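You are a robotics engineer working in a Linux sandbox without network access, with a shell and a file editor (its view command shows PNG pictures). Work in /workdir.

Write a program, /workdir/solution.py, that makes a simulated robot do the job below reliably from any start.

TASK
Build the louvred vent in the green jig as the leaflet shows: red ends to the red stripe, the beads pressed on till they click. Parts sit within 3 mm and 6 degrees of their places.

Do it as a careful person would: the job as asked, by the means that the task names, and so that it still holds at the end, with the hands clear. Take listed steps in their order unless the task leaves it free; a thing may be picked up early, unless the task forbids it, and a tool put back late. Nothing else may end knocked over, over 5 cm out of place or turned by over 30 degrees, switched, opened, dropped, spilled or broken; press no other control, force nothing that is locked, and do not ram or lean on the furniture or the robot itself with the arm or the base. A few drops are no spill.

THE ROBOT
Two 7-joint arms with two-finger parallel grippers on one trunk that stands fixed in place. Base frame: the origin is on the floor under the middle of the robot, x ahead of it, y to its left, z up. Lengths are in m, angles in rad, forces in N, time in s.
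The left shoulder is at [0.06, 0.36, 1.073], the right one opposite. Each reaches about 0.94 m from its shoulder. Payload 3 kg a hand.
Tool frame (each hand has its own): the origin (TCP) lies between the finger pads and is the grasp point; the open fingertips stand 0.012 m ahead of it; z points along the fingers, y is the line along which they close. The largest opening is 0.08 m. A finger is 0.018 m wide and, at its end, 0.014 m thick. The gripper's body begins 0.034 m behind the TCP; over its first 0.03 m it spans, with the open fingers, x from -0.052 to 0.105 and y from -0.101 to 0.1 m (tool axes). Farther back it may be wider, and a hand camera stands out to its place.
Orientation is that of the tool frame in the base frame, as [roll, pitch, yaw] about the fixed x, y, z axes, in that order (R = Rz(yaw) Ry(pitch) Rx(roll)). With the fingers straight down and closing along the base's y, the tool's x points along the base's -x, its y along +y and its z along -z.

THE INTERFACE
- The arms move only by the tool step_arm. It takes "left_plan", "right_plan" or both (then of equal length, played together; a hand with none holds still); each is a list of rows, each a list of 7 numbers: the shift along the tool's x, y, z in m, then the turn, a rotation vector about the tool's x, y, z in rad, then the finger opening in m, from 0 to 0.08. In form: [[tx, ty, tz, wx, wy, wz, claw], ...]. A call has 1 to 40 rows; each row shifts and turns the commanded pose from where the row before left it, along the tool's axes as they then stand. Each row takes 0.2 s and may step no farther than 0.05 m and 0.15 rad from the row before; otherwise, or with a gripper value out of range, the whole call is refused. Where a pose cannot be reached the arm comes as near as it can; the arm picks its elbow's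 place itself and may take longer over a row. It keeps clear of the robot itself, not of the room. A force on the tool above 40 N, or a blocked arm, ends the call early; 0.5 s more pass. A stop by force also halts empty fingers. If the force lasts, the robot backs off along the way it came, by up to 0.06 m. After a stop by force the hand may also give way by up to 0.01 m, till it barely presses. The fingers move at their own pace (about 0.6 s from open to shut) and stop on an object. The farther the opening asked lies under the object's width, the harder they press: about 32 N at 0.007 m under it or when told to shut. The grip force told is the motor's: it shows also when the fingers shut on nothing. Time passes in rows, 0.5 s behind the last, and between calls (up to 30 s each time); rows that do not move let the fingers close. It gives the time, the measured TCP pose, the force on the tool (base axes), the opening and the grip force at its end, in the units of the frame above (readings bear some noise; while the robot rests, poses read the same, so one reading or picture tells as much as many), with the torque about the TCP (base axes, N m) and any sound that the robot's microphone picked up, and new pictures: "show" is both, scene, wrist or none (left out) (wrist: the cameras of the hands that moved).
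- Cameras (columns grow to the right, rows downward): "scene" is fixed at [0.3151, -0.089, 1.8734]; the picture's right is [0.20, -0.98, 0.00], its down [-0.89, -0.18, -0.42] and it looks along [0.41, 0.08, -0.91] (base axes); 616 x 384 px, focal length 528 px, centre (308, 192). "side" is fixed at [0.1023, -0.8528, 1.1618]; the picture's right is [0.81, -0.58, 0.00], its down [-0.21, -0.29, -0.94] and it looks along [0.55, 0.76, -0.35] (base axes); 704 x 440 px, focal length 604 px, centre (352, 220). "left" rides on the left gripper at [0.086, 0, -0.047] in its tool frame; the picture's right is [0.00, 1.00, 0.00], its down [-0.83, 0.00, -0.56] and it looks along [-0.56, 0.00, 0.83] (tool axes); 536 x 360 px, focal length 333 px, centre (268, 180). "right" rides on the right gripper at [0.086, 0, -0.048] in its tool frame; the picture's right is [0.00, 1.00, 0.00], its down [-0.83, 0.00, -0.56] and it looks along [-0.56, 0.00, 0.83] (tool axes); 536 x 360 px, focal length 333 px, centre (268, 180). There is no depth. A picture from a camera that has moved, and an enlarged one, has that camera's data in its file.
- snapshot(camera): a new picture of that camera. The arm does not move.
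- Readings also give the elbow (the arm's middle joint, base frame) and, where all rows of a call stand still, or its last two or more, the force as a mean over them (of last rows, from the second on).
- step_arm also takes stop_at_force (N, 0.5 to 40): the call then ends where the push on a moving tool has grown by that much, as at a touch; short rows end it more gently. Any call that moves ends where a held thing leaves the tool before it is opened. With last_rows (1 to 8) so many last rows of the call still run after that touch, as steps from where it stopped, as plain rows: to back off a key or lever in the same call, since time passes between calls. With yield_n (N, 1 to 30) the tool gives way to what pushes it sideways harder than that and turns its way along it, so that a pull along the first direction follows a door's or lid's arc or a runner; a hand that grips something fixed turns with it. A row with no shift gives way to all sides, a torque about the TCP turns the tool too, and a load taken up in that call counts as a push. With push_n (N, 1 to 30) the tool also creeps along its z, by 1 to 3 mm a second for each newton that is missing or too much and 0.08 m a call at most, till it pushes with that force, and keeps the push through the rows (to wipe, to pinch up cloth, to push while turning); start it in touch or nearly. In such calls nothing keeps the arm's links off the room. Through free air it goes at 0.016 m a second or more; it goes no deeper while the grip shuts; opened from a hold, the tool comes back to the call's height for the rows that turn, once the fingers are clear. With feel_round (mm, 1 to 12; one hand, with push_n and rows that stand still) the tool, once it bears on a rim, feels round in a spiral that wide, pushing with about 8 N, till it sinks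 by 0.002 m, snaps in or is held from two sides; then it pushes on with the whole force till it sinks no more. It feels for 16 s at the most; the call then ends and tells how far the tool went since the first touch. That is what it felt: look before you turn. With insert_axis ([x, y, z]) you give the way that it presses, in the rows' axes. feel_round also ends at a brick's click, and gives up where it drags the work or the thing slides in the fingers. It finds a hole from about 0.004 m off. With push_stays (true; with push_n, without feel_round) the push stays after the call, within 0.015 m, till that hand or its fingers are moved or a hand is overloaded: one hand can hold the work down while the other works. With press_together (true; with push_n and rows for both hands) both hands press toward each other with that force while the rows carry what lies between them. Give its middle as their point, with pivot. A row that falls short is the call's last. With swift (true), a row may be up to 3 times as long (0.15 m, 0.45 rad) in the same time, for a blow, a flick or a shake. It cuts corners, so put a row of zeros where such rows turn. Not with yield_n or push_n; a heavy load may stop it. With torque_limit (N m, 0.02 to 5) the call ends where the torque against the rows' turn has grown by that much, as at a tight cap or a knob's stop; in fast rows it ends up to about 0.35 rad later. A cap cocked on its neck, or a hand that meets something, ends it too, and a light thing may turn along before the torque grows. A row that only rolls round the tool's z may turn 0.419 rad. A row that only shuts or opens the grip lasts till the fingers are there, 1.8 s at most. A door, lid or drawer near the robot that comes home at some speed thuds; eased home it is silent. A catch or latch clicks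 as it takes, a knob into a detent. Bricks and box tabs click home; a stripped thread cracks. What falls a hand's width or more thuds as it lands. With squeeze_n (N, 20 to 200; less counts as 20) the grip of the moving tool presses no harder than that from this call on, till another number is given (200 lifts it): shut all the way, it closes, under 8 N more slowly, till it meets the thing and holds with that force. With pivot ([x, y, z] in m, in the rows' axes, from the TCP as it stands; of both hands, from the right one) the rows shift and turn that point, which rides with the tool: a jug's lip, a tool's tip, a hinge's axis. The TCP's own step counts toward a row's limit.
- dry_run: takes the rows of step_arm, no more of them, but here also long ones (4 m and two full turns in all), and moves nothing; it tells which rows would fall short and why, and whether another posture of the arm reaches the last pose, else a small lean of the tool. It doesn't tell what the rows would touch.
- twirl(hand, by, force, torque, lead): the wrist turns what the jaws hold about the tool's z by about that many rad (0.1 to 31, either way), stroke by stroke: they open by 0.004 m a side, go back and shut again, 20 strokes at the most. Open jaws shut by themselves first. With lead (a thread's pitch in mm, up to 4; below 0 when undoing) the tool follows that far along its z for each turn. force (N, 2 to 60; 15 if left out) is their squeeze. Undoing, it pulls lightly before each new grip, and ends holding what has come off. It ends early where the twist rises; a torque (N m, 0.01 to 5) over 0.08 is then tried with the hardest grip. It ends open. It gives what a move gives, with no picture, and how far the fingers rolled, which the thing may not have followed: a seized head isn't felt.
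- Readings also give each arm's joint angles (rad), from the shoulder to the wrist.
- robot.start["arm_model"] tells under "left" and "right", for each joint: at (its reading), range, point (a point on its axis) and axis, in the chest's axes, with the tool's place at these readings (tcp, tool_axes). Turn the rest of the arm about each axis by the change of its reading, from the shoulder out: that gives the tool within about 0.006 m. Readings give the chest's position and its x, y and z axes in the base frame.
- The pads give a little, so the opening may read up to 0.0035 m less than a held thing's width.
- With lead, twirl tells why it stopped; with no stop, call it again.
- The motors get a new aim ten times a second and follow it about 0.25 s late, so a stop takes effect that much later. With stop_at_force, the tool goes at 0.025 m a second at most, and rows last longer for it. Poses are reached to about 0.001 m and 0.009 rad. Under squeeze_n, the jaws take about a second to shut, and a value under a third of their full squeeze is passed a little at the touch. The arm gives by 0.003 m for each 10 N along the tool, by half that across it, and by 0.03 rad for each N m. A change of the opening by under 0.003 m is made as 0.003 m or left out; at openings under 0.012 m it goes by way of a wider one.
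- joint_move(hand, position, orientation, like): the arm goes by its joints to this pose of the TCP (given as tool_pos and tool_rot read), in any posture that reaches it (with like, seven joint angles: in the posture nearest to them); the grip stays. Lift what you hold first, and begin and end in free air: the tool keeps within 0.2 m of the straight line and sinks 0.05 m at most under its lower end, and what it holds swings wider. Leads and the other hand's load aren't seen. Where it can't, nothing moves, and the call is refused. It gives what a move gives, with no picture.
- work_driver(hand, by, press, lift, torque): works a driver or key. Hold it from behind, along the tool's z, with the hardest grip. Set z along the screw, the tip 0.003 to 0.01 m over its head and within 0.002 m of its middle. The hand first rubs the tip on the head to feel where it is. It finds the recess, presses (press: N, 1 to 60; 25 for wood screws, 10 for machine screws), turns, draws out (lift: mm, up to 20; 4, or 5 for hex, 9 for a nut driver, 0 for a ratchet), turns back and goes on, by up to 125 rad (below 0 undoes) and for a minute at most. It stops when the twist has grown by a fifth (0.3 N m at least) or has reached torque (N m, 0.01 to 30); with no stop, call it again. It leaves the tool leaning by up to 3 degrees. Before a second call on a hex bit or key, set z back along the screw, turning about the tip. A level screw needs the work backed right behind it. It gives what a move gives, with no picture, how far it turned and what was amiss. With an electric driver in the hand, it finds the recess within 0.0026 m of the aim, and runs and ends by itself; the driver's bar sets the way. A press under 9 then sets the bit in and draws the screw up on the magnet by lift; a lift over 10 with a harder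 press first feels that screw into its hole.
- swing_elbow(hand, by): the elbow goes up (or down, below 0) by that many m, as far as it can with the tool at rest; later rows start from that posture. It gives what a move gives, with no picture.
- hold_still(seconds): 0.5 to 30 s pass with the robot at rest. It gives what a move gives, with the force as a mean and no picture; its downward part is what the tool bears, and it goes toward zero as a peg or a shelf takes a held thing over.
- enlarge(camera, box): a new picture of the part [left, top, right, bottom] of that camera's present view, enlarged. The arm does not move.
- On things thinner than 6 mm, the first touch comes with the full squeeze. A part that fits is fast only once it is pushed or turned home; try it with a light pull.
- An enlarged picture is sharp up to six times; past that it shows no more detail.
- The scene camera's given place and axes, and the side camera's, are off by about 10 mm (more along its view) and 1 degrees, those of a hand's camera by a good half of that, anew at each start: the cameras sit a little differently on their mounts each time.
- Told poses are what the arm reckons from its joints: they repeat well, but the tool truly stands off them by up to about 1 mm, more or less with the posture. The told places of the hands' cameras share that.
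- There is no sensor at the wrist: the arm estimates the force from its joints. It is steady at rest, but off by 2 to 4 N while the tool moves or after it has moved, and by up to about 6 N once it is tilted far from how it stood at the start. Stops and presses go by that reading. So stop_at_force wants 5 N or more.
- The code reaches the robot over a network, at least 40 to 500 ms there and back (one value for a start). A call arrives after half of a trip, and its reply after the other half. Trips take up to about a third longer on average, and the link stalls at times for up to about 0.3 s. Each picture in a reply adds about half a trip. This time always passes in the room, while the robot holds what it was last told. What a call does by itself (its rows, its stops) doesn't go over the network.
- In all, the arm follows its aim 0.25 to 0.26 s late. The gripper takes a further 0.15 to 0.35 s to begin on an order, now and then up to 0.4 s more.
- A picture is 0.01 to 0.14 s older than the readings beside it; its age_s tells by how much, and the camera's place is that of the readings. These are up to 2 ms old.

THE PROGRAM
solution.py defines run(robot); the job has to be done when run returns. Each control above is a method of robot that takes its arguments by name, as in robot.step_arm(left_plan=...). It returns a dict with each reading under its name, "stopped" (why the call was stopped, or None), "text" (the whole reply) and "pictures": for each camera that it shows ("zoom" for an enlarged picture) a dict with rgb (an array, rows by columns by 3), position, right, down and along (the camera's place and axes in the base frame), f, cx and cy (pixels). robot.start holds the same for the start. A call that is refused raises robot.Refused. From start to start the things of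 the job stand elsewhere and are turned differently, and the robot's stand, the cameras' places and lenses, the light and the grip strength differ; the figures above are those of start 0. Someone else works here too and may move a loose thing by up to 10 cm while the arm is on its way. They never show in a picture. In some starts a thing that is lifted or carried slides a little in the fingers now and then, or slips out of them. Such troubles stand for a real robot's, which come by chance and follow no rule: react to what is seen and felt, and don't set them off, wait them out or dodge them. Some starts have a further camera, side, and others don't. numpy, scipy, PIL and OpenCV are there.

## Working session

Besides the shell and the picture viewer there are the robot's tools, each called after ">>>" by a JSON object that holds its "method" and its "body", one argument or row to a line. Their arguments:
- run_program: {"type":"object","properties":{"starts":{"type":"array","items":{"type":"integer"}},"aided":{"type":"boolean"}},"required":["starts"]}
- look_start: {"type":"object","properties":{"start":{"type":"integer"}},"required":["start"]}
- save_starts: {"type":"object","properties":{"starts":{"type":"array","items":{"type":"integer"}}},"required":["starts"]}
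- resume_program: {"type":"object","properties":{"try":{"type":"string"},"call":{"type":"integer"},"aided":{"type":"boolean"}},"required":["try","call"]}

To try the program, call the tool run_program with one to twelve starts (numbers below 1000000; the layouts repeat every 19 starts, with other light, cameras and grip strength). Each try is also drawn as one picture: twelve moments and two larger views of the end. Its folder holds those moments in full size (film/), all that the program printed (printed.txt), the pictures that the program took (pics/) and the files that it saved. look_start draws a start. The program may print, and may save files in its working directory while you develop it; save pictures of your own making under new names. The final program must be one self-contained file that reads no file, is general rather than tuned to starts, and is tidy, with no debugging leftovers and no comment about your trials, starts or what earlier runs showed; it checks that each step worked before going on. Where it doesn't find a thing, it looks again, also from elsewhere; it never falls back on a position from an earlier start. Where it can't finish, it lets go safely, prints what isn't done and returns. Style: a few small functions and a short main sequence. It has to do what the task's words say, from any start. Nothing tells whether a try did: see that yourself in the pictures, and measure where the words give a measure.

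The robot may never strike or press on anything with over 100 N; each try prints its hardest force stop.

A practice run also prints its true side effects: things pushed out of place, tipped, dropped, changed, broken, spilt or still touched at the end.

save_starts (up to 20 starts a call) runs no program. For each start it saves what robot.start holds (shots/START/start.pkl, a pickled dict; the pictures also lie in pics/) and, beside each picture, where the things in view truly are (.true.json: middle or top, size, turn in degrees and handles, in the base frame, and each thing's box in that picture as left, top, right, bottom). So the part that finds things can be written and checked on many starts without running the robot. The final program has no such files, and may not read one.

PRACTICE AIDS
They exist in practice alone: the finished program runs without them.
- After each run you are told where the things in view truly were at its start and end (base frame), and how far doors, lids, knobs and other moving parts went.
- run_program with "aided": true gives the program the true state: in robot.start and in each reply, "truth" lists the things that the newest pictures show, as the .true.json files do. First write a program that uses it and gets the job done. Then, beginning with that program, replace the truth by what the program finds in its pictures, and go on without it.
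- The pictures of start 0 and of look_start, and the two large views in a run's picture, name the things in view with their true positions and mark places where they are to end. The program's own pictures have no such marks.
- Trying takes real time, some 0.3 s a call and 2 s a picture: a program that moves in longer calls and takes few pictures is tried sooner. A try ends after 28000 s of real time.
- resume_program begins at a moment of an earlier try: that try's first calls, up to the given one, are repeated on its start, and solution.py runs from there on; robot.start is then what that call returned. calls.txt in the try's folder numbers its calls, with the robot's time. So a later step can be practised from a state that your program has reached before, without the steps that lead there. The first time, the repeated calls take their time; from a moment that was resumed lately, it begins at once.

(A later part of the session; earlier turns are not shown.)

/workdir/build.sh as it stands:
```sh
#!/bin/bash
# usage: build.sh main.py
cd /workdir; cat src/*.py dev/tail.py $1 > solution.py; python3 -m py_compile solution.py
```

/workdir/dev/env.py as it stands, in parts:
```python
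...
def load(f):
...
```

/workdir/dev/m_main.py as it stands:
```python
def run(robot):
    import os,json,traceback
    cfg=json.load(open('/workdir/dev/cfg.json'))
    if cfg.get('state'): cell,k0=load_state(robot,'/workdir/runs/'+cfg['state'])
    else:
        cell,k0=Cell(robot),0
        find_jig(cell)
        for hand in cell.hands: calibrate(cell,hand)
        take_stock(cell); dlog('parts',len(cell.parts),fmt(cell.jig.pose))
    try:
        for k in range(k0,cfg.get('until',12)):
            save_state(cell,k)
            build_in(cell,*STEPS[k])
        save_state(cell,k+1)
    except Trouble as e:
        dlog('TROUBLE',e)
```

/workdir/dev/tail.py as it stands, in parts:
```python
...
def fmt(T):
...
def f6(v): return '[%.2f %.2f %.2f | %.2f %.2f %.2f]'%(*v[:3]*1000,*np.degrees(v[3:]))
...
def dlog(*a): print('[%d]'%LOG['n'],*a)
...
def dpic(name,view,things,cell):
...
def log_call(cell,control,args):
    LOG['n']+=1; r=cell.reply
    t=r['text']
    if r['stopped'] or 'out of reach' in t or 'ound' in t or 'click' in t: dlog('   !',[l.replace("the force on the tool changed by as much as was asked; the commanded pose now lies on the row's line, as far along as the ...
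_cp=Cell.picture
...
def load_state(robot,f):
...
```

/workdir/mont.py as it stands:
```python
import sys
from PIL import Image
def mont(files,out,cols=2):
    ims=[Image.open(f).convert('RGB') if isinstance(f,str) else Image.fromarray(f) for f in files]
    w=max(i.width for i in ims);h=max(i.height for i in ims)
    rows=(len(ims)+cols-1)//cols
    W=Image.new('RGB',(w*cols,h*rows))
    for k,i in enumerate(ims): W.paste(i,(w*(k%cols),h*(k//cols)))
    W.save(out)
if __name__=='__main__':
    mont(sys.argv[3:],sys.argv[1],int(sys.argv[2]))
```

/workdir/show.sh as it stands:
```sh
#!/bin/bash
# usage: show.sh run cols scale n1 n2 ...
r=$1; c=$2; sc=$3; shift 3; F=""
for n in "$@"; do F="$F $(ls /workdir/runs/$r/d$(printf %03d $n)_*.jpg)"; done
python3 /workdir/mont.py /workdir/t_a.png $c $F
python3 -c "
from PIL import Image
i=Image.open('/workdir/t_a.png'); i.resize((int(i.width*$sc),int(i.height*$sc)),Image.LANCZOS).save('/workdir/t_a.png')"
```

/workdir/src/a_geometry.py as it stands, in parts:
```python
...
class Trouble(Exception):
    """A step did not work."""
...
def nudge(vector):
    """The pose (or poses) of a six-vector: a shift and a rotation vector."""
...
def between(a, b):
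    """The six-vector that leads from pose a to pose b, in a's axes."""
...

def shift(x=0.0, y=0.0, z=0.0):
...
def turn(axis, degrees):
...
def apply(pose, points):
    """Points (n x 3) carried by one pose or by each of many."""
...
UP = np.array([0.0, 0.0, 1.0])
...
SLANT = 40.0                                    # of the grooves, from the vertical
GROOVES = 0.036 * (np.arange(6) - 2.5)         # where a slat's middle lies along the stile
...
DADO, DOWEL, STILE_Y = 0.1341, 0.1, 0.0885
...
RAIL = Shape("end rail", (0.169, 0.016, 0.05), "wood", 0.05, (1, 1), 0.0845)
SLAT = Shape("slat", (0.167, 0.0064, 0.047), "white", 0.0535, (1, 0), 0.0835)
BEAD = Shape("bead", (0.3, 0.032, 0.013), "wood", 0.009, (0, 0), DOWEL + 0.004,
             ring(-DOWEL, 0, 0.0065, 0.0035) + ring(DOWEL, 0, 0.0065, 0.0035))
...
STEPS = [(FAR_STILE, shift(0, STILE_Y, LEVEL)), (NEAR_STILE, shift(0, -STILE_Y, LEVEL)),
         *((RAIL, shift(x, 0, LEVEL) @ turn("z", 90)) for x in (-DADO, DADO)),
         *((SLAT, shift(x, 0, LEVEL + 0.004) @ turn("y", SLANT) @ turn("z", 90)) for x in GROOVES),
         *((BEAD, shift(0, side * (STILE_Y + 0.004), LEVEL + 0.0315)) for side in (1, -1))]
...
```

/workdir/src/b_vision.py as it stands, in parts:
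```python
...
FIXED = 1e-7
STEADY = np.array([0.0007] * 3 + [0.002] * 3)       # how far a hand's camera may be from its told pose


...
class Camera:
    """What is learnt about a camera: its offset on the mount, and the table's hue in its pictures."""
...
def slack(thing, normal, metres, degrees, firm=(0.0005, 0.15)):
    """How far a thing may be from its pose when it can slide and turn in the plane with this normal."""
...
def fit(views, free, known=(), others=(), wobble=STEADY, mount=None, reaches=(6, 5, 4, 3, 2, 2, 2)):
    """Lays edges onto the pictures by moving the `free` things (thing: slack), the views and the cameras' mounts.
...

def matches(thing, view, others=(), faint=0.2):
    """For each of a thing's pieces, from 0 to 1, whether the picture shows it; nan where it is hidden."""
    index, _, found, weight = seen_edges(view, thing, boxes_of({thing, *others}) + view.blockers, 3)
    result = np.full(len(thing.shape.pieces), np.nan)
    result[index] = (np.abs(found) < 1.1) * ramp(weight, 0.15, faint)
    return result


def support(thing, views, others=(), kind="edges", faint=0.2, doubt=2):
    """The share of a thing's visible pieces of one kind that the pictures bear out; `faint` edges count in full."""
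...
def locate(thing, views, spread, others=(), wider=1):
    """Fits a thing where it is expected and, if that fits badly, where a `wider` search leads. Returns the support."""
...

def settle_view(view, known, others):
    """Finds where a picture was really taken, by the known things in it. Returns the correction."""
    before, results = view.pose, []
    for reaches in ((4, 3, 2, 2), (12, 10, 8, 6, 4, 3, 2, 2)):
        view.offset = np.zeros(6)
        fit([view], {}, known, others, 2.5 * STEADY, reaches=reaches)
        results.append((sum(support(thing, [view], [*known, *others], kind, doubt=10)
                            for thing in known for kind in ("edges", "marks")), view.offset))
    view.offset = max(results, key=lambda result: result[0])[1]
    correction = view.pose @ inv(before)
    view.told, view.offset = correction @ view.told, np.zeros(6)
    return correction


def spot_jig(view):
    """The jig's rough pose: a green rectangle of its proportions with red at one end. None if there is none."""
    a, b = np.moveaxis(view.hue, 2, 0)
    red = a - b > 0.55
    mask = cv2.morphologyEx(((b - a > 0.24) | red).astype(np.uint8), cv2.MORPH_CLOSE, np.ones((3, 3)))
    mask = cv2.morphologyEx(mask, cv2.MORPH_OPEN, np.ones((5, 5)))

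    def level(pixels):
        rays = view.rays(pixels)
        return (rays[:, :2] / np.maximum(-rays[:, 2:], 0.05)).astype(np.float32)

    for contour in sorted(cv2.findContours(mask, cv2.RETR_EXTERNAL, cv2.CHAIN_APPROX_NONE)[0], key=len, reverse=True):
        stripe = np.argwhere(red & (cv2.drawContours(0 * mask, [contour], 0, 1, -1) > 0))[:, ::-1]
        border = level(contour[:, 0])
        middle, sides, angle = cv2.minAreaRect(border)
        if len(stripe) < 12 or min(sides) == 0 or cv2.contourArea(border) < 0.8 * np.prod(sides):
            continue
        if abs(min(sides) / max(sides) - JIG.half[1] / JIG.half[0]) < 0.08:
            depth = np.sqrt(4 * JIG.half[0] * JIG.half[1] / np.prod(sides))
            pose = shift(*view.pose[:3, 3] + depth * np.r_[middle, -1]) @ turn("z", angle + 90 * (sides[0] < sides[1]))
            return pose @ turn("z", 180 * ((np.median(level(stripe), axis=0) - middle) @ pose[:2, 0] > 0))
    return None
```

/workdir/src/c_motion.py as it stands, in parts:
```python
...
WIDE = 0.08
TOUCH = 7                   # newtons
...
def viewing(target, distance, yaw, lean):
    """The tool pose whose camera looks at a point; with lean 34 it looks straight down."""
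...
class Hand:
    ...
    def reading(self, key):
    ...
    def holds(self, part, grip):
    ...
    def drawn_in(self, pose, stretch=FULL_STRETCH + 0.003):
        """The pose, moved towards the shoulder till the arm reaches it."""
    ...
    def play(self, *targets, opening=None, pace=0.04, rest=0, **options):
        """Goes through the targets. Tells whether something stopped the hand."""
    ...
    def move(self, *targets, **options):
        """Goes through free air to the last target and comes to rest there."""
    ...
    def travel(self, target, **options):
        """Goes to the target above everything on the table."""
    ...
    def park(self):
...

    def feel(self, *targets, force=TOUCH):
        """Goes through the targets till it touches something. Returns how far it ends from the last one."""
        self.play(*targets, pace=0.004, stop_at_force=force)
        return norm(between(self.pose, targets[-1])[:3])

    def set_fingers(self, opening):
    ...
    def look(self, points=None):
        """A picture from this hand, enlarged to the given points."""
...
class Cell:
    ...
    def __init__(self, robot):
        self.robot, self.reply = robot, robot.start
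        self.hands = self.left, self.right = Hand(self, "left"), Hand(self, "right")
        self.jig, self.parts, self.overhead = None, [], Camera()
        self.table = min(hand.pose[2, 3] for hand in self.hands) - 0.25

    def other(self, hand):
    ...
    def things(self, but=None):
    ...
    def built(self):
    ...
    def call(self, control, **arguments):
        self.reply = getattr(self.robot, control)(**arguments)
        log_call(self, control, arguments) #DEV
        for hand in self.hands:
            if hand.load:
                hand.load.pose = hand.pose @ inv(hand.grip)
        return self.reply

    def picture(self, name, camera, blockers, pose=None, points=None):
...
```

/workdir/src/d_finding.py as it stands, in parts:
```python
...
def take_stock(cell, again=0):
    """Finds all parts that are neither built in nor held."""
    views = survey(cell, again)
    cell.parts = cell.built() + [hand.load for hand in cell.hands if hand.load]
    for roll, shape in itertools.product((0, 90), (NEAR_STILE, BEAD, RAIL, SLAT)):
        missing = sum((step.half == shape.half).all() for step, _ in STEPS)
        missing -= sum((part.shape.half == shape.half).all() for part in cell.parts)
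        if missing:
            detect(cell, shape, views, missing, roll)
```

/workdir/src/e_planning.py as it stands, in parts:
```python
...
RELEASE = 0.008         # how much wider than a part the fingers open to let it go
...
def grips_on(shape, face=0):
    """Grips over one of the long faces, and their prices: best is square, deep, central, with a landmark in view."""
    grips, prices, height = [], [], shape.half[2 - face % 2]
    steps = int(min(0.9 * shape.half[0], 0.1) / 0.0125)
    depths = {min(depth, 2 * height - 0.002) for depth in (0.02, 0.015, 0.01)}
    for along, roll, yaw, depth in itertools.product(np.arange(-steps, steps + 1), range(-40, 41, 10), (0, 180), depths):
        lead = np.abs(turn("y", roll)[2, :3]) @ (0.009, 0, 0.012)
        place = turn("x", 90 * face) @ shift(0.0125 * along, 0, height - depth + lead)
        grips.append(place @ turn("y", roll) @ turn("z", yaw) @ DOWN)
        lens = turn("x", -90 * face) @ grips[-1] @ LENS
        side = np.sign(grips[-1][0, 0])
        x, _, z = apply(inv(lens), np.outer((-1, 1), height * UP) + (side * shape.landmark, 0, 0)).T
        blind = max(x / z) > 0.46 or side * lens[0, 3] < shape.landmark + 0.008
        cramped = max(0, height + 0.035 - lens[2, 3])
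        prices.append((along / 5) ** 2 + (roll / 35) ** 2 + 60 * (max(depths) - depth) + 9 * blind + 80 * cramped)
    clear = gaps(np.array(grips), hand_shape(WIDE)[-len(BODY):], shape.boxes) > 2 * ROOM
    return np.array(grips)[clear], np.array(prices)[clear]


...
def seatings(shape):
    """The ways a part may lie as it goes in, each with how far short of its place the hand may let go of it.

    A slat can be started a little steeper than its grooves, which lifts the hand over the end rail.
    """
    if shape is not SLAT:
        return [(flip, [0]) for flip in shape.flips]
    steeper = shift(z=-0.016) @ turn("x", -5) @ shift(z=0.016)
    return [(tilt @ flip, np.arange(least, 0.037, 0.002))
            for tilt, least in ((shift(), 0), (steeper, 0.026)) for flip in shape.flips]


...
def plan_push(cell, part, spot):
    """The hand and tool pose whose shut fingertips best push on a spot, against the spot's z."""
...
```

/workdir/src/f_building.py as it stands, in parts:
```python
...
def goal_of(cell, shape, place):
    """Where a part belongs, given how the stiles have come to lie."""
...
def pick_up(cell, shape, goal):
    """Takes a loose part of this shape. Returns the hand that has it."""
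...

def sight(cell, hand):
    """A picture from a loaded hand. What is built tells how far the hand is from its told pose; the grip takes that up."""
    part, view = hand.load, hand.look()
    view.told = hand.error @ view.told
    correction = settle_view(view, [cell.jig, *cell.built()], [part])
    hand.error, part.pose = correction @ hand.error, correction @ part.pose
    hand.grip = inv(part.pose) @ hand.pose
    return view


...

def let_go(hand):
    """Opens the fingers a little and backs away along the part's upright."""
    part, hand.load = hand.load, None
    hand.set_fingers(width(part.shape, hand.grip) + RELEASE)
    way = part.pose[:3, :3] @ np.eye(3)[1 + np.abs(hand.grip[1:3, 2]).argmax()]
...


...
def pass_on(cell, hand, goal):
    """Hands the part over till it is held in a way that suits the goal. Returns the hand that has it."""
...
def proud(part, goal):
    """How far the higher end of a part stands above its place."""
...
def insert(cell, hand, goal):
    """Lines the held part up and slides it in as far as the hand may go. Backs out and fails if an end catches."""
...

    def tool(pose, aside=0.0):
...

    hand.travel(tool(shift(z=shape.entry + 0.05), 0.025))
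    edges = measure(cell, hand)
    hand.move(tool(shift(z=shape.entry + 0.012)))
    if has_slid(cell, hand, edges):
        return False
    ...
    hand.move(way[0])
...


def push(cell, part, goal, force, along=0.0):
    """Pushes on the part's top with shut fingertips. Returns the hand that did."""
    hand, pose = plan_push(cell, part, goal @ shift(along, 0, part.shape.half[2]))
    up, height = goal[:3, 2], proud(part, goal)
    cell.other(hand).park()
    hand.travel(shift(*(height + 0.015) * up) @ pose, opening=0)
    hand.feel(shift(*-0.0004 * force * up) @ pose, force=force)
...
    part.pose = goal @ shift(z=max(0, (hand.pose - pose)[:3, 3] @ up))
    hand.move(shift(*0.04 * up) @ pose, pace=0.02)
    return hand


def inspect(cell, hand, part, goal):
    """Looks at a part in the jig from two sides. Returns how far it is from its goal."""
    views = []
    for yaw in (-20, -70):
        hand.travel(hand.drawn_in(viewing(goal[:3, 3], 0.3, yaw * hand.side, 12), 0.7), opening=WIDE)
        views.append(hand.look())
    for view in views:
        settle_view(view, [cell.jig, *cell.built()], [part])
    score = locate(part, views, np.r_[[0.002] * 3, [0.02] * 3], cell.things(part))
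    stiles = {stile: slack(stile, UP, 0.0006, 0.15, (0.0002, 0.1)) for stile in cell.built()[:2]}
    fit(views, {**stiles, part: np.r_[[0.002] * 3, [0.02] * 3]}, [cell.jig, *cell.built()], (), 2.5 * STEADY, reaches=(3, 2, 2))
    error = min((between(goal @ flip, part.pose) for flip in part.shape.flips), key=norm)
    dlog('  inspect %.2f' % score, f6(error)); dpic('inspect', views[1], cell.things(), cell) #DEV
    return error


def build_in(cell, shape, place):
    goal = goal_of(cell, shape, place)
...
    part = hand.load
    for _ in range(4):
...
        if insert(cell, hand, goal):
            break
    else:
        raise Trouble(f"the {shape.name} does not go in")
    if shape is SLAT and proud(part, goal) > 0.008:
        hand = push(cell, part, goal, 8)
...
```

>>> {"method": "resume_program", "body": {
  "try": "017_start1",
  "call": 228
}}

```text
start 1: the program ran to its end; ended at 649 s after 123 calls; force stops 0; side effects: none; picture: runs/018_start1/film.png
truly, at the start (base frame, m): near stile middle [0.741, -0.212, 0.751], turned 8.0 degrees; far stile middle [0.679, -0.287, 0.751], turned 3.0 degrees; end rail middle [0.82, 0.437, 0.747], turned 143.0 degrees; end rail middle [0.835, 0.218, 0.747], turned 2.0 degrees; louvre slat middle [0.655, 0.405, 0.751], turned -90.0 degrees; louvre slat middle [0.655, 0.369, 0.751], turned -90.0 degrees; louvre slat middle [0.655, 0.333, 0.751], turned -90.0 degrees; louvre slat middle [0.655, 0.297, 0.751], turned -90.0 degrees; louvre slat middle [0.655, 0.261, 0.751], turned -90.0 degrees; louvre slat middle [0.655, 0.225, 0.751], turned -90.0 degrees; face bead middle [0.753, -0.361, 0.728], turned -2.0 degrees; face bead middle [0.699, -0.484, 0.728], turned -178.0 degrees
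truly, at the end (base frame, m): near stile middle [0.622, 0.001, 0.761], turned -90.0 degrees; far stile middle [0.798, 0.001, 0.761], turned -90.0 degrees; end rail middle [0.71, 0.134, 0.757], turned 90.0 degrees; end rail middle [0.71, -0.133, 0.757], turned 90.0 degrees; louvre slat middle [0.709, 0.091, 0.76], turned -90.0 degrees; louvre slat middle [0.711, 0.055, 0.76], turned -90.0 degrees; louvre slat middle [0.709, 0.019, 0.76], turned -90.0 degrees; louvre slat middle [0.711, -0.017, 0.76], turned -90.0 degrees; louvre slat middle [0.708, -0.053, 0.76], turned -90.0 degrees; louvre slat middle [0.711, -0.089, 0.76], turned -90.0 degrees; face bead middle [0.803, 0.0, 0.79], turned 90.0 degrees; face bead middle [0.618, 0.001, 0.789], turned -90.0 degrees
1.1 -3.8  2.4]
[266]   sight err [-0.49 -0.58 -0.23 | -0.11 0.18 -0.08] kept 12/13, 0/1
[269]   measure 0.89 err [-0.94 -0.91 -0.37 | -0.08 0.19 -0.21] in hand [0.28 0.34 -0.06 | -0.09 -0.07 -0.05]
[271]   sight err [-0.65 -0.43 0.23 | -0.09 0.11 -0.04] kept 10/16, 2/2
[272]   lined up [1.10 0.66 -0.50 | 0.15 0.01 -0.07]
[273]   started [0.60 -2.87 42.34 | 0.13 -0.18 0.08] [-0.1 -3.7  1.4]
[274]   sight err [-0.41 -0.50 -0.34 | -0.08 0.15 -0.07] kept 13/13, 1/1
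[275]    ! ['stopped in row 5 (right hand): touch']
[275]   in [1.24 -2.90 34.27 | 0.22 -0.23 0.20] short 28.0 [-0.1 -4.1  1.7]
[279]    ! ['stopped in row 14 (right hand): touch']
[279]   pushed right from 34.6 to -0.2 [ 0.4 -1.8  2.3]
[285]   inspect 0.95 [-0.00 -0.41 -1.79 | 0.27 0.06 -0.08]
[285] == step 10 t=516
[285] pick right bead 38/10/+/10 skew 0 open 60
[287]   seen 0.96 [-0.21 -0.07 -0.54 | 0.00 -0.01 -0.01]
[293]   measure 0.86 err [-0.86 -0.13 -0.34 | -0.13 0.44 -0.13] in hand [-0.29 -0.08 0.04 | 0.01 -0.02 0.01]
[295]   sight err [-0.08 0.38 -0.51 | -0.33 0.50 -0.39] kept 15/20, 4/4
[296]   lined up [0.80 -0.85 -1.45 | -0.27 -0.32 0.18]
[297]   started [0.50 -0.14 0.95 | -0.34 -0.32 0.31] [ 0.  -1.8  7.5]
[298]   sight err [0.18 0.63 -0.23 | -0.31 0.48 -0.49] kept 19/20, 4/4
[298]   in [0.54 -0.35 0.65 | -0.30 -0.30 0.40] short 0.0 [ 0.  -1.8  7.5]
[304]   inspect 0.93 [0.25 0.72 0.41 | 0.49 -0.06 -0.11]
[308]   pushed left from 0.6 to 3.4 [-7.4  3.4 23.8]
[313]   pushed right from 3.4 to 2.8 [-7.3 -2.4 25.4]
[318]   inspect 0.94 [0.42 0.85 0.55 | 0.37 -0.09 0.11]
[318] == step 11 t=582
[318] pick right bead -38/0/-/8 skew 0 open 60
[320]   seen 0.95 [-0.07 0.18 -0.42 | 0.00 0.01 -0.04]
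[326]   measure 0.83 err [-0.67 0.24 0.13 | 0.09 0.37 -0.06] in hand [-0.13 -0.20 -0.17 | -0.01 0.05 0.05]
[328]   sight err [-0.19 -0.21 -0.23 | 0.20 0.55 0.11] kept 18/18, 4/4
[329]   lined up [-0.27 -0.56 -1.06 | 0.17 0.32 -0.29]
[330]   started [-0.07 -0.85 1.04 | -0.00 0.32 -0.23] [-0.6 -2.6  7. ]
[331]   sight err [-0.17 -0.47 0.17 | 0.32 0.68 0.16] kept 18/18, 4/4
[331]   in [0.09 -1.08 0.55 | -0.12 0.45 -0.28] short 0.0 [-0.6 -2.6  7. ]
[338]   inspect 0.91 [0.31 -0.20 0.61 | -0.28 0.03 -0.04]
[341]    ! ['heard: snap', 'stopped in row 7 (left hand): touch']
[341]   pushed left from 0.7 to 1.4 [-0.5 -1.4  4.8]
[346]    ! ['stopped in row 8 (right hand): touch']
[346]   pushed right from 1.4 to 0.8 [ 0.1 -1.8  5.8]
[351]   inspect 0.91 [0.00 0.07 -0.68 | 0.65 -0.08 -0.06]
[351] == step 12 t=649
```

```bash
cd /workdir; head -26 runs/018_start1/printed.txt; ls runs/018_start1/*.jpg | tr '\n' ' '
```

```text
[228] == step 8 t=417
[228] pick right slat -62/-10/-/27 skew 0 open 26
[230]   seen 0.96 [1.83 1.34 -0.48 | -0.02 0.03 0.05]
[236]   measure 0.81 err [-0.33 -0.18 0.08 | -0.01 0.03 -0.09] in hand [1.41 -0.47 0.10 | -0.08 -0.19 0.14]
[238]   sight err [-0.51 -0.10 -0.20 | 0.00 0.16 -0.05] kept 13/13, 2/2
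[239]   lined up [-0.69 0.37 0.05 | 0.07 0.11 0.15]
[240]   started [-0.84 0.61 42.82 | 0.07 -0.19 -0.02] [ 0.7 -3.   1.8]
[241]   sight err [-0.38 0.18 -0.19 | 0.07 0.09 -0.01] kept 10/10, 1/1
[242]   in [-0.77 0.92 22.42 | 0.01 -0.19 0.03] short 24.0 [-0.4 -2.6  2.7]
[246]    ! ['stopped in row 11 (right hand): touch']
[246]   pushed right from 22.7 to -0.2 [-0.1 -2.6  2.2]
[252]   inspect 0.97 [0.00 -0.30 -1.72 | 0.32 -0.12 -0.02]
[252] == step 9 t=461
[252] pick right slat -50/-10/-/27 skew 0 open 34
[255]   seen 0.93 [0.98 1.08 -0.35 | 0.00 -0.00 0.08]
[261]   measure 0.89 err [-0.07 -0.40 0.15 | -0.07 -0.08 -0.10] in hand [0.04 -0.64 -0.63 | -0.26 -0.39 0.22]
[263]   sight err [-0.50 -0.40 0.33 | -0.11 0.10 -0.03] kept 16/16, 2/2
[264]   lined up [0.37 0.44 -0.67 | 0.27 0.14 0.07]
[265]   started [0.47 -2.65 41.88 | 0.30 -0.05 0.23] [ 1.1 -3.8  2.4]
[266]   sight err [-0.49 -0.58 -0.23 | -0.11 0.18 -0.08] kept 12/13, 0/1
[269]   measure 0.89 err [-0.94 -0.91 -0.37 | -0.08 0.19 -0.21] in hand [0.28 0.34 -0.06 | -0.09 -0.07 -0.05]
[271]   sight err [-0.65 -0.43 0.23 | -0.09 0.11 -0.04] kept 10/16, 2/2
[272]   lined up [1.10 0.66 -0.50 | 0.15 0.01 -0.07]
[273]   started [0.60 -2.87 42.34 | 0.13 -0.18 0.08] [-0.1 -3.7  1.4]
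[274]   sight err [-0.41 -0.50 -0.34 | -0.08 0.15 -0.07] kept 13/13, 1/1
[275]    ! ['stopped in row 5 (right hand): touch']
runs/018_start1/d001_pick.jpg runs/018_start1/d002_measure.jpg runs/018_start1/d003_sight.jpg runs/018_start1/d004_sight.jpg runs/018_start1/d005_inspect.jpg runs/018_start1/d006_pick.jpg runs/018_start1/d007_measure.jpg runs/018_start1/d008_sight.jpg runs/018_start1/d009_sight.jpg runs/018_start1/d010_measure.jpg runs/018_start1/d011_sight.jpg runs/018_start1/d012_sight.jpg runs/018_start1/d013_inspect.jpg runs/018_start1/d014_pick.jpg runs/018_start1/d015_measure.jpg runs/018_start1/d016_sight.jpg runs/018_start1/d017_sight.jpg runs/018_start1/d018_inspect.jpg runs/018_start1/d019_inspect.jpg runs/018_start1/d020_pick.jpg runs/018_start1/d021_measure.jpg runs/018_start1/d022_sight.jpg runs/018_start1/d023_sight.jpg runs/018_start1/d024_inspect.jpg runs/018_start1/d025_inspect.jpg 
```

View /workdir/runs/018_start1/film.png

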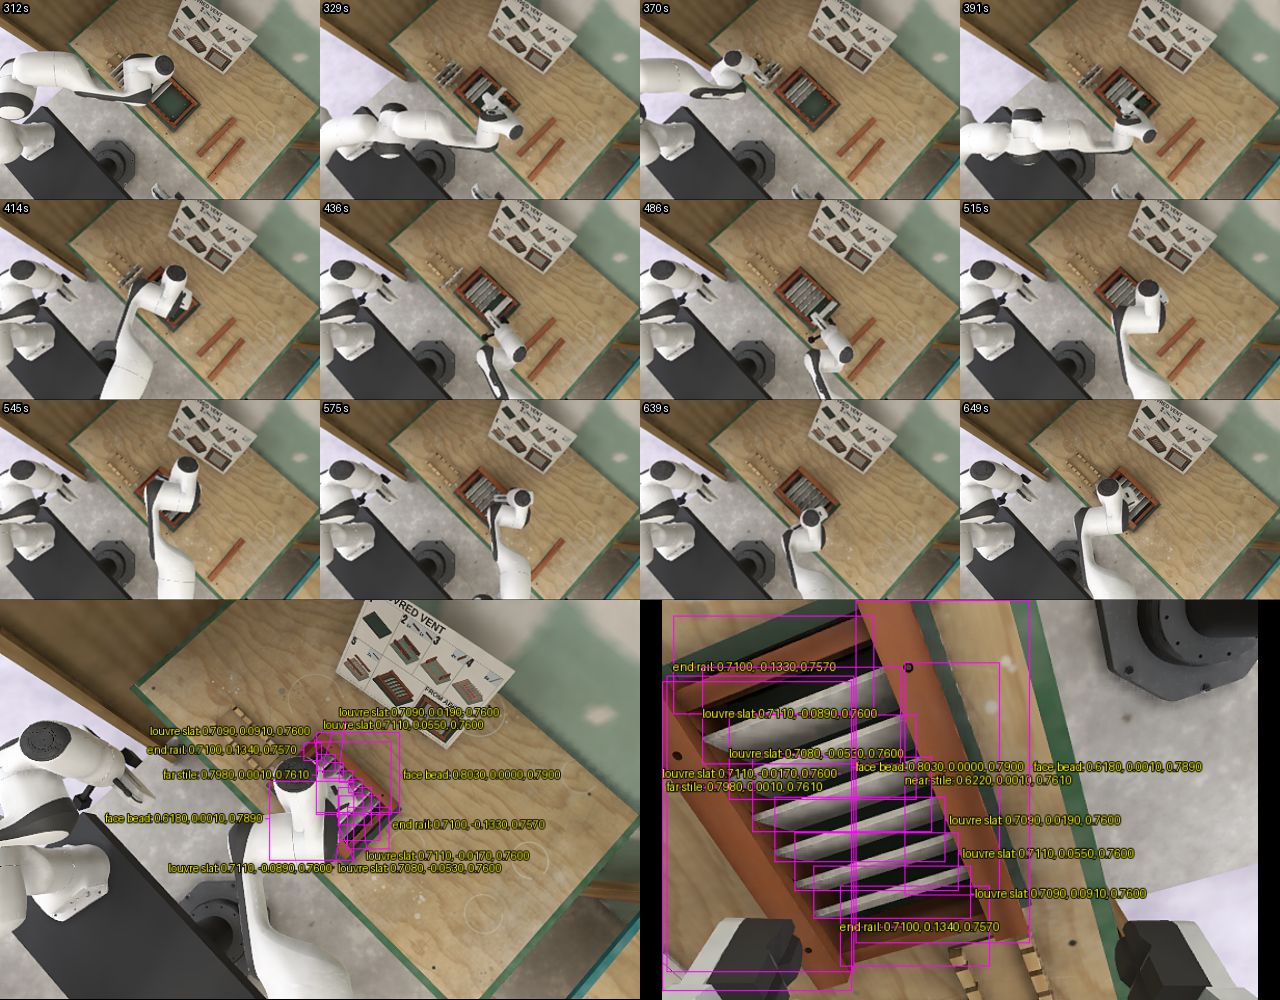

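```bash
cd /workdir; cat > dev/m_x.py <<'E'
def run(robot):
    cell,k=load_state(robot,'/workdir/runs/018_start1/state12.pkl')
    part=[p for p in cell.parts if p.shape is BEAD][0]
    goal=goal_of(cell,*STEPS[10])
    hand,pose=plan_push(cell,part,goal@shift(0,0,part.shape.half[2]))
    print(hand.name,fmt(pose))
    cell.other(hand).park()
    hand.travel(shift(z=0.015)@pose,opening=0)
    hand.play(rest=3); f0=hand.reading('contact_force'); print(f0)
    for d in range(0,24,2):
        hand.play(shift(z=-0.001*d)@pose,pace=0.002,rest=3)
        print(d,hand.reading('contact_force')-f0,'z %.1f'%((hand.pose-pose)[2,3]*1000),cell.reply['stopped'])
        if 'heard' in cell.reply['text']: print({k:v for k,v in cell.reply.items() if not k.startswith(('left','right','text','pict','chest'))}); break
        if cell.reply['stopped']: break
    hand.move(shift(z=0.05)@pose)
E
./build.sh dev/m_x.py
```

```text
(no output)
```

>>> {"method": "resume_program", "body": {
  "try": "018_start1",
  "call": 351
}}

```text
start 1: the program ran to its end; ended at 666 s after 9 calls; force stops 0; side effects: none; picture: runs/019_start1/film.png
truly, at the start (base frame, m): near stile middle [0.741, -0.212, 0.751], turned 8.0 degrees; far stile middle [0.679, -0.287, 0.751], turned 3.0 degrees; end rail middle [0.82, 0.437, 0.747], turned 143.0 degrees; end rail middle [0.835, 0.218, 0.747], turned 2.0 degrees; louvre slat middle [0.655, 0.405, 0.751], turned -90.0 degrees; louvre slat middle [0.655, 0.369, 0.751], turned -90.0 degrees; louvre slat middle [0.655, 0.333, 0.751], turned -90.0 degrees; louvre slat middle [0.655, 0.297, 0.751], turned -90.0 degrees; louvre slat middle [0.655, 0.261, 0.751], turned -90.0 degrees; louvre slat middle [0.655, 0.225, 0.751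], turned -90.0 degrees; face bead middle [0.753, -0.361, 0.728], turned -2.0 degrees; face bead middle [0.699, -0.484, 0.728], turned -178.0 degrees
truly, at the end (base frame, m): near stile middle [0.622, 0.001, 0.761], turned -90.0 degrees; far stile middle [0.798, 0.0, 0.761], turned -90.0 degrees; end rail middle [0.71, 0.134, 0.757], turned 90.0 degrees; end rail middle [0.71, -0.133, 0.757], turned 90.0 degrees; louvre slat middle [0.709, 0.091, 0.76], turned -90.0 degrees; louvre slat middle [0.711, 0.055, 0.76], turned -90.0 degrees; louvre slat middle [0.709, 0.019, 0.76], turned -90.0 degrees; louvre slat middle [0.711, -0.017, 0.76], turned -90.0 degrees; louvre slat middle [0.708, -0.053, 0.76], turned -90.0 degrees; louvre slat middle [0.712, -0.089, 0.76], turned -90.0 degrees; face bead middle [0.802, 0.0, 0.789], turned 90.0 degrees; face bead middle [0.618, 0.001, 0.789], turned -90.0 degrees; vent leaflet middle [1.124, 0.08, 0.855], turned -82.0 degrees
left [797.9 2.7 805.3 | 180.00 20.00 150.00]
[-1.8 -0.5 -0.3]
0 [-1.4  0.7 10.1] z 5.8 None
2 [-0.3  0.8 11.1] z 5.8 None
4 [-2.3  0.6 14.1] z 5.7 None
6 [-2.4  1.8 16.9] z 5.6 None
8 [-3.1  2.8 19. ] z 4.5 None
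{'stopped': None, 'time_s': 665.0, 'heard': 'snap'}
```

```bash
cd /workdir; ./show.sh 018_start1 3 0.6 7 9 11 15 16 17
```

```text
(no output)
```

View /workdir/t_a.png

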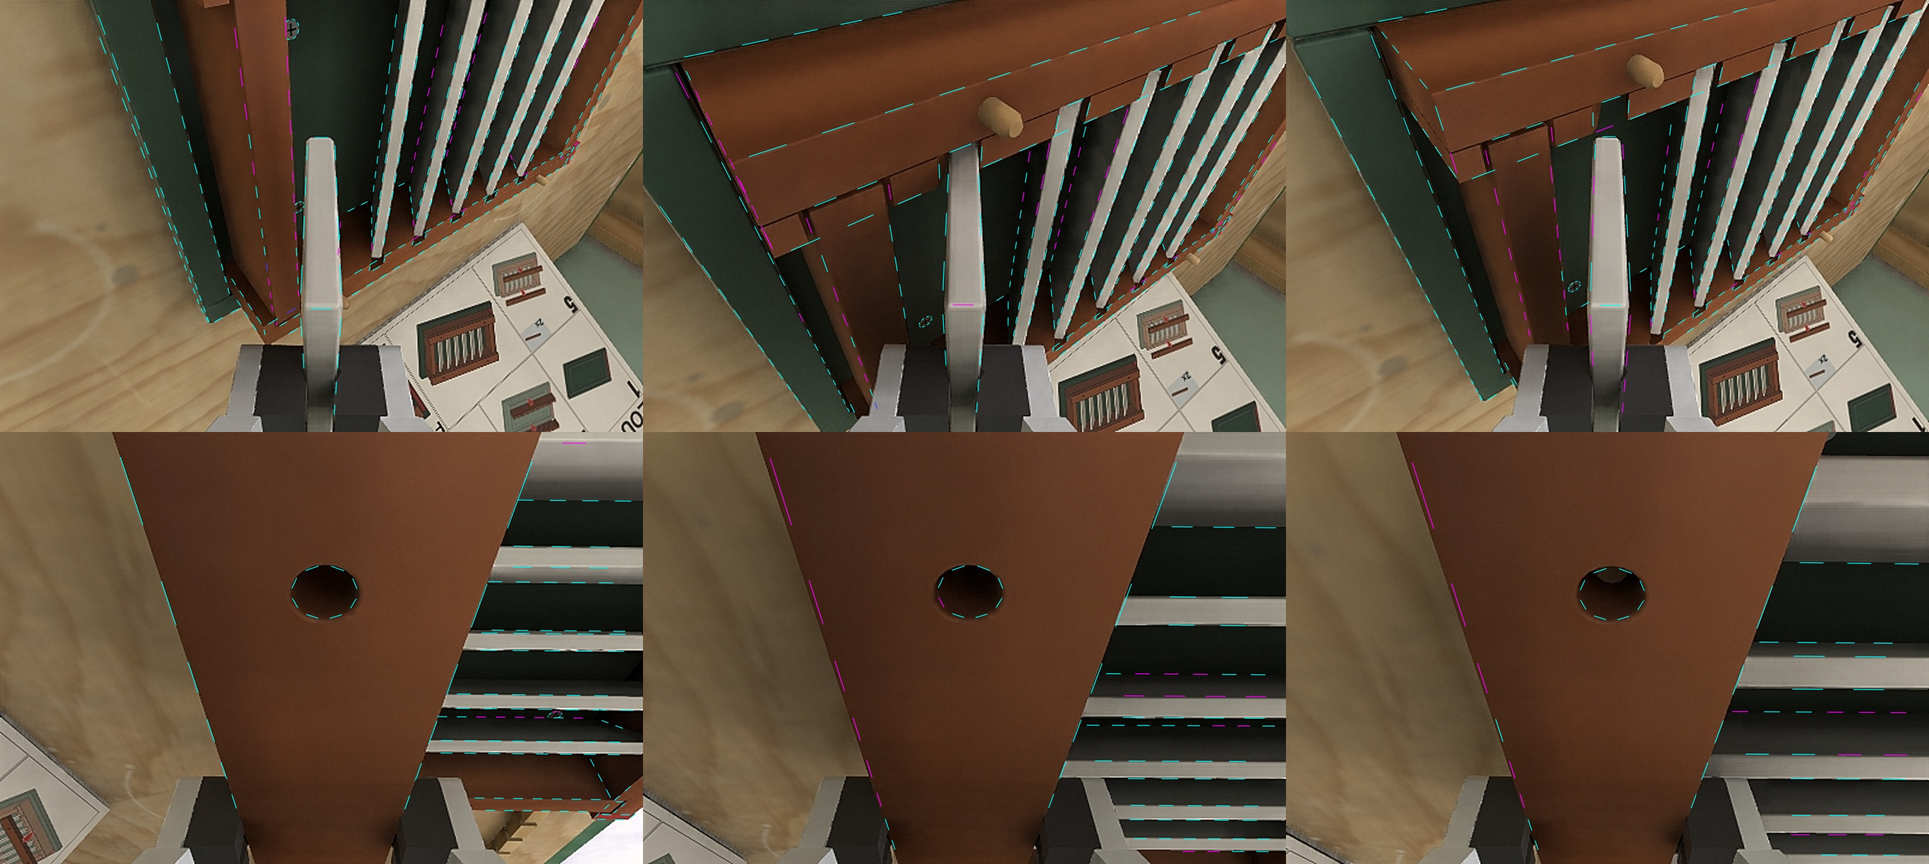

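```bash
cd /workdir; python3 - <<'E'
p='src/a_geometry.py'; s=open(p).read()
s=s.replace('turn("y", SLANT) @ turn("z", 90)) for x in GROOVES)','turn("y", SLANT) @ turn("z", 90) @ shift(z=-0.0015))\n           for x in GROOVES)')
s=s.replace('"white", 0.0535, (1, 0)','"white", 0.055, (1, 0)')
open(p,'w').write(s)

p='src/b_vision.py'; s=open(p).read()
s=s.replace("def matches(thing, view, others=(), faint=0.2):","def matches(thing, view, others=(), faint=0.2, within=1.1):").replace("(np.abs(found) < 1.1) * ramp","(np.abs(found) < within) * ramp")
a=s.index('def settle_view'); b=s.index('def spot_jig')
s=s[:a]+'''def settle_view(view, known, others, wobble):
    """Finds where a picture was really taken, by the known things in it."""
    results = []
    for reaches in ((4, 3, 2, 2), (12, 10, 8, 6, 4, 3, 2, 2)):
        view.offset = np.zeros(6)
        fit([view], {}, known, others, wobble, reaches=reaches)
        results.append((sum(support(thing, [view], [*known, *others], kind, doubt=10)
                            for thing in known for kind in ("edges", "marks")), view.offset))
    before, view.offset = view.told @ nudge(view.camera.mount), max(results, key=lambda result: result[0])[1]
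    view.told, view.offset = view.pose @ inv(before) @ view.told, np.zeros(6)


'''+s[b:]
s=s.replace('''STEADY = np.array([0.0007] * 3 + [0.002] * 3)       # how far a hand's camera may be from its told pose
''','''STEADY = np.array([0.0007] * 3 + [0.002] * 3)       # how far a hand's camera may be from its told pose,
UNSURE = np.array([0.002] * 3 + [0.003] * 3)        # and how far in a posture that was not calibrated
''')
open(p,'w').write(s)

p='src/c_motion.py'; s=open(p).read()
s=s.replace("self.jig, self.parts, self.overhead = None, [], Camera()","self.jig, self.parts, self.overhead, self.clicks = None, [], Camera(), 0")
s=s.replace('''        for hand in self.hands:
            if hand.load:
                hand.load.pose = hand.pose @ inv(hand.grip)
        return self.reply
''','''        self.clicks += any(word in str(self.reply.get("heard")) for word in ("snap", "click"))
        for hand in self.hands:
            if hand.load and not hand.holds(hand.load, hand.grip):
                name, hand.load, hand.aim = hand.load.shape.name, None, hand.pose
                raise Trouble(f"the {name} slipped out of the {hand.name} hand")
            if hand.load:
                hand.load.pose = hand.pose @ inv(hand.grip)
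        return self.reply
''')
s=s.replace('''    def feel(self, *targets, force=TOUCH):''','''    def feel(self, *targets, force=TOUCH, pace=0.004):''').replace("self.play(*targets, pace=0.004, stop_at_force=force)","self.play(*targets, pace=pace, stop_at_force=force)")
open(p,'w').write(s)

p='src/d_finding.py'; s=open(p).read()
s=s.replace('''    cell.parts = cell.built() + [hand.load for hand in cell.hands if hand.load]
''','''    known, cell.parts = [part for part in cell.parts if not part.built_in], cell.built()
    for part in known:
        if support(part, views, cell.things() + known) > 0.6:
            cell.parts.append(part)
    [dpic('survey', view, cell.things(), cell) for view in views if again] #DEV
''').replace('"""Finds all parts that are neither built in nor held."""','"""Finds all parts that are not built in."""')
open(p,'w').write(s)

p='src/e_planning.py'; s=open(p).read()
s=s.replace("np.arange(least, 0.037, 0.002)","np.arange(least, 0.039, 0.002)").replace("(steeper, 0.026))","(steeper, 0.028))")
s=s.replace("(along / 5) ** 2 +","(along / 4) ** 2 +")
open(p,'w').write(s)

p='src/f_building.py'; s=open(p).read()
a=s.index('def sight('); b=s.index('def let_go(')
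s=s[:a]+'''def sight(cell, hand, wobble):
    """A picture from a loaded hand. What is built tells how far the hand is from its told pose; the grip takes that up."""
    part, view = hand.load, hand.look()
    told = view.told
    view.told = before = told @ hand.error
    settle_view(view, [cell.jig, *cell.built()], [part], wobble)
    hand.error, part.pose = inv(told) @ view.told, view.told @ inv(before) @ part.pose
    hand.grip = inv(part.pose) @ hand.pose
    return view


def measure(cell, hand):
    """Finds out how the held part sits in the fingers. Returns which of its pieces the picture shows."""
    part, view = hand.load, sight(cell, hand, UNSURE)
    carried = part.pose #DEV
    spread = slack(part, hand.pose[:3, 1], 0.001, 0.5, (0.0005, 0.2)) * (2, 1, 1, 1, 1, 1)
    score = locate(part, [view], spread, cell.things(part), slack(part, hand.pose[:3, 1], 0.005, 4.5) / spread)
    dlog('  measure %.2f' % score, 'err', f6(between(shift(), hand.error)), 'in hand', f6(between(carried, part.pose))); dpic('measure', view, cell.things(), cell) #DEV
    if score < 0.4:
        raise Trouble(f"the {part.shape.name} is not to be made out in the {hand.name} hand")
    hand.grip = inv(part.pose) @ hand.pose
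    return matches(part, view, cell.things(part), 0.5) > 0.5


def has_slid(cell, hand, shown):
    """Whether the held part's edges have left the places in the picture that showed them before."""
    view = sight(cell, hand, STEADY)
    now = matches(hand.load, view, cell.things(hand.load), within=2.2)
    telling = shown & np.isfinite(now)
    across = telling & hand.load.shape.kinds["across"]
    dlog('  sight', 'err', f6(between(shift(), hand.error)), 'kept %.0f/%d, %.0f/%d' % (now[telling].sum(), telling.sum(), now[across].sum(), across.sum())); dpic('sight', view, cell.things(), cell) #DEV
    return now[telling].sum() < 0.6 * telling.sum() or now[across].sum() < 0.45 * across.sum()


'''+s[b:]
s=s.replace('''    def tool(pose, aside=0.0):
        return goal @ pose @ seating @ shift(-aside * np.sign(hand.grip[0, 0])) @ hand.grip

    hand.travel(tool(shift(z=shape.entry + 0.05), 0.025))
''','''    def tool(pose):
        return goal @ pose @ seating @ hand.grip

    aside = (-0.055, 0, 0) if shape is BEAD else -0.025 * tool(shift())[:3, 0] @ goal[:3, 0] * goal[:3, 0]
    hand.travel(shift(*aside) @ tool(shift(z=shape.entry + 0.05)))
''')
s=s.replace("    hand.move(tool(shift(z=shape.entry + 0.012)))\n","    hand.move(tool(shift(z=shape.entry + 0.035)), tool(shift(z=shape.entry + 0.012)))\n")
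a=s.index('def push(')
s=s[:a]+'''def push(cell, part, goal, force, along=0.0):
    """Pushes on the part's top with shut fingertips. Returns the hand that did."""
    hand, pose = plan_push(cell, part, goal @ shift(along, 0, part.shape.half[2]))
    up, height = goal[:3, 2], max(proud(part, goal), 0)
    cell.other(hand).park()
    hand.travel(shift(*(height + 0.018) * up) @ pose, opening=0)
    hand.feel(shift(*-0.0008 * force * up) @ pose, force=force, pace=0.002)
    dlog('  pushed', hand.name, 'from %.1f' % (height * 1000), 'to %.1f' % ((hand.pose - pose)[:3, 3] @ up * 1000), hand.reading('contact_force')) #DEV
    if part.shape is SLAT:
        part.pose = goal @ shift(z=max(0, (hand.pose - pose)[:3, 3] @ up))
    hand.move(shift(*(height + 0.02) * up) @ pose, pace=0.02)
    return hand


def inspect(cell, hand, part, goal):
    """Looks at a part in the jig from two sides. Tells whether it is in its place."""
    views, known, spread = [], [cell.jig, *cell.built()], np.r_[[0.002] * 3, [0.02] * 3]
    for yaw in (-20, -70):
        hand.travel(hand.drawn_in(viewing(goal[:3, 3], 0.3, yaw * hand.side, 12), 0.7), opening=WIDE)
        views.append(hand.look())
        settle_view(views[-1], known, [part], UNSURE)
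    score = locate(part, views, spread, cell.things(part), 3)
    stiles = {stile: slack(stile, UP, 0.0006, 0.15, (0.0002, 0.1)) for stile in cell.built()[:2]}
    fit(views, {**stiles, part: spread}, known, reaches=(3, 2, 2))
    error = min((between(goal @ flip, part.pose) for flip in part.shape.flips), key=norm)
    dlog('  inspect %.2f' % score, f6(error)); dpic('inspect', views[1], cell.things(), cell) #DEV
    if score < 0.6:
        raise Trouble(f"the {part.shape.name} is not where it was put")
    return norm(error[:2]) < 0.003 and proud(part, goal) < 0.0025 and norm(error[3:]) < np.radians(5)


def seat(cell, hand, part, goal):
    """Sees to it that a part which has been started in its place is right down in it."""
    for again in range(3):
        if again or proud(part, goal) > 0.008:
            hand = push(cell, part, goal, 8 + 4 * again)
        if inspect(cell, hand, part, goal):
            return
        if norm(apply(inv(goal), part.pose[None, :3, 3])[0, :2]) > 0.003:
            break
    raise Trouble(f"the {part.shape.name} is not in its place")


def click_on(cell, bead, goal, clicks):
    """Presses a bead down, harder each time, till one more click has been heard."""
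    for force, along in ((22, 0), (33, 0), (33, -DOWEL / 2), (33, DOWEL / 2)):
        if cell.clicks == clicks:
            push(cell, bead, goal, force, along)
    if cell.clicks == clicks:
        raise Trouble("the bead does not click")


def fetch_and_fit(cell, shape, place):
    goal, clicks = goal_of(cell, shape, place), cell.clicks
    hand = pick_up(cell, shape, goal)
    part = hand.load
    for _ in range(5):
        hand = pass_on(cell, hand, goal)
        if insert(cell, hand, goal):
            break
    else:
        raise Trouble(f"the {shape.name} does not go in")
    seat(cell, hand, part, goal)
    if shape is BEAD:
        click_on(cell, part, goal, clicks)
    if shape is SLAT:
        part.pose = goal
    part.built_in = True
    cell.parts = [each for each in cell.parts if each is not part] + [part]


def clear_hands(cell):
    for hand in cell.hands:
        if hand.load:
            raise SystemError('holding')
        hand.aim = hand.pose
        hand.set_fingers(max(hand.opening, hand.reading("finger_gap") + RELEASE) if hand.opening < WIDE - RELEASE else WIDE)
        hand.park()


def build_in(cell, shape, place):
    """One step of the leaflet. After a mishap the table is looked over again and the step is begun anew."""
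    for again in range(1, 4):
        try:
            return fetch_and_fit(cell, shape, place)
        except Trouble as trouble:
            print(f"Looking again: {trouble}.")
            clear_hands(cell)
            take_stock(cell, again)
            dlog('parts', len(cell.parts)) #DEV
    raise Trouble(f"the {shape.name} could not be built in")
'''
open(p,'w').write(s)
p='dev/m_main.py'; s=open(p).read()
s=s.replace("    except Trouble as e:\n        dlog('TROUBLE',e)","    except (Trouble,SystemError) as e:\n        dlog('TROUBLE',e)\n    dlog('END'); print('.'*1500)")
open(p,'w').write(s)
p='dev/tail.py'; s=open(p).read()
s=s.replace("if r['stopped'] or 'out of reach' in t or 'ound' in t or 'click' in t:","if r['stopped'] or 'out of reach' in t or 'heard' in t:")
open(p,'w').write(s)
E
sed -i "s/; print('.'\*1500)//" dev/m_main.py; ./build.sh dev/m_main.py; echo '{"until":12}' > dev/cfg.json
```

```text
(no output)
```

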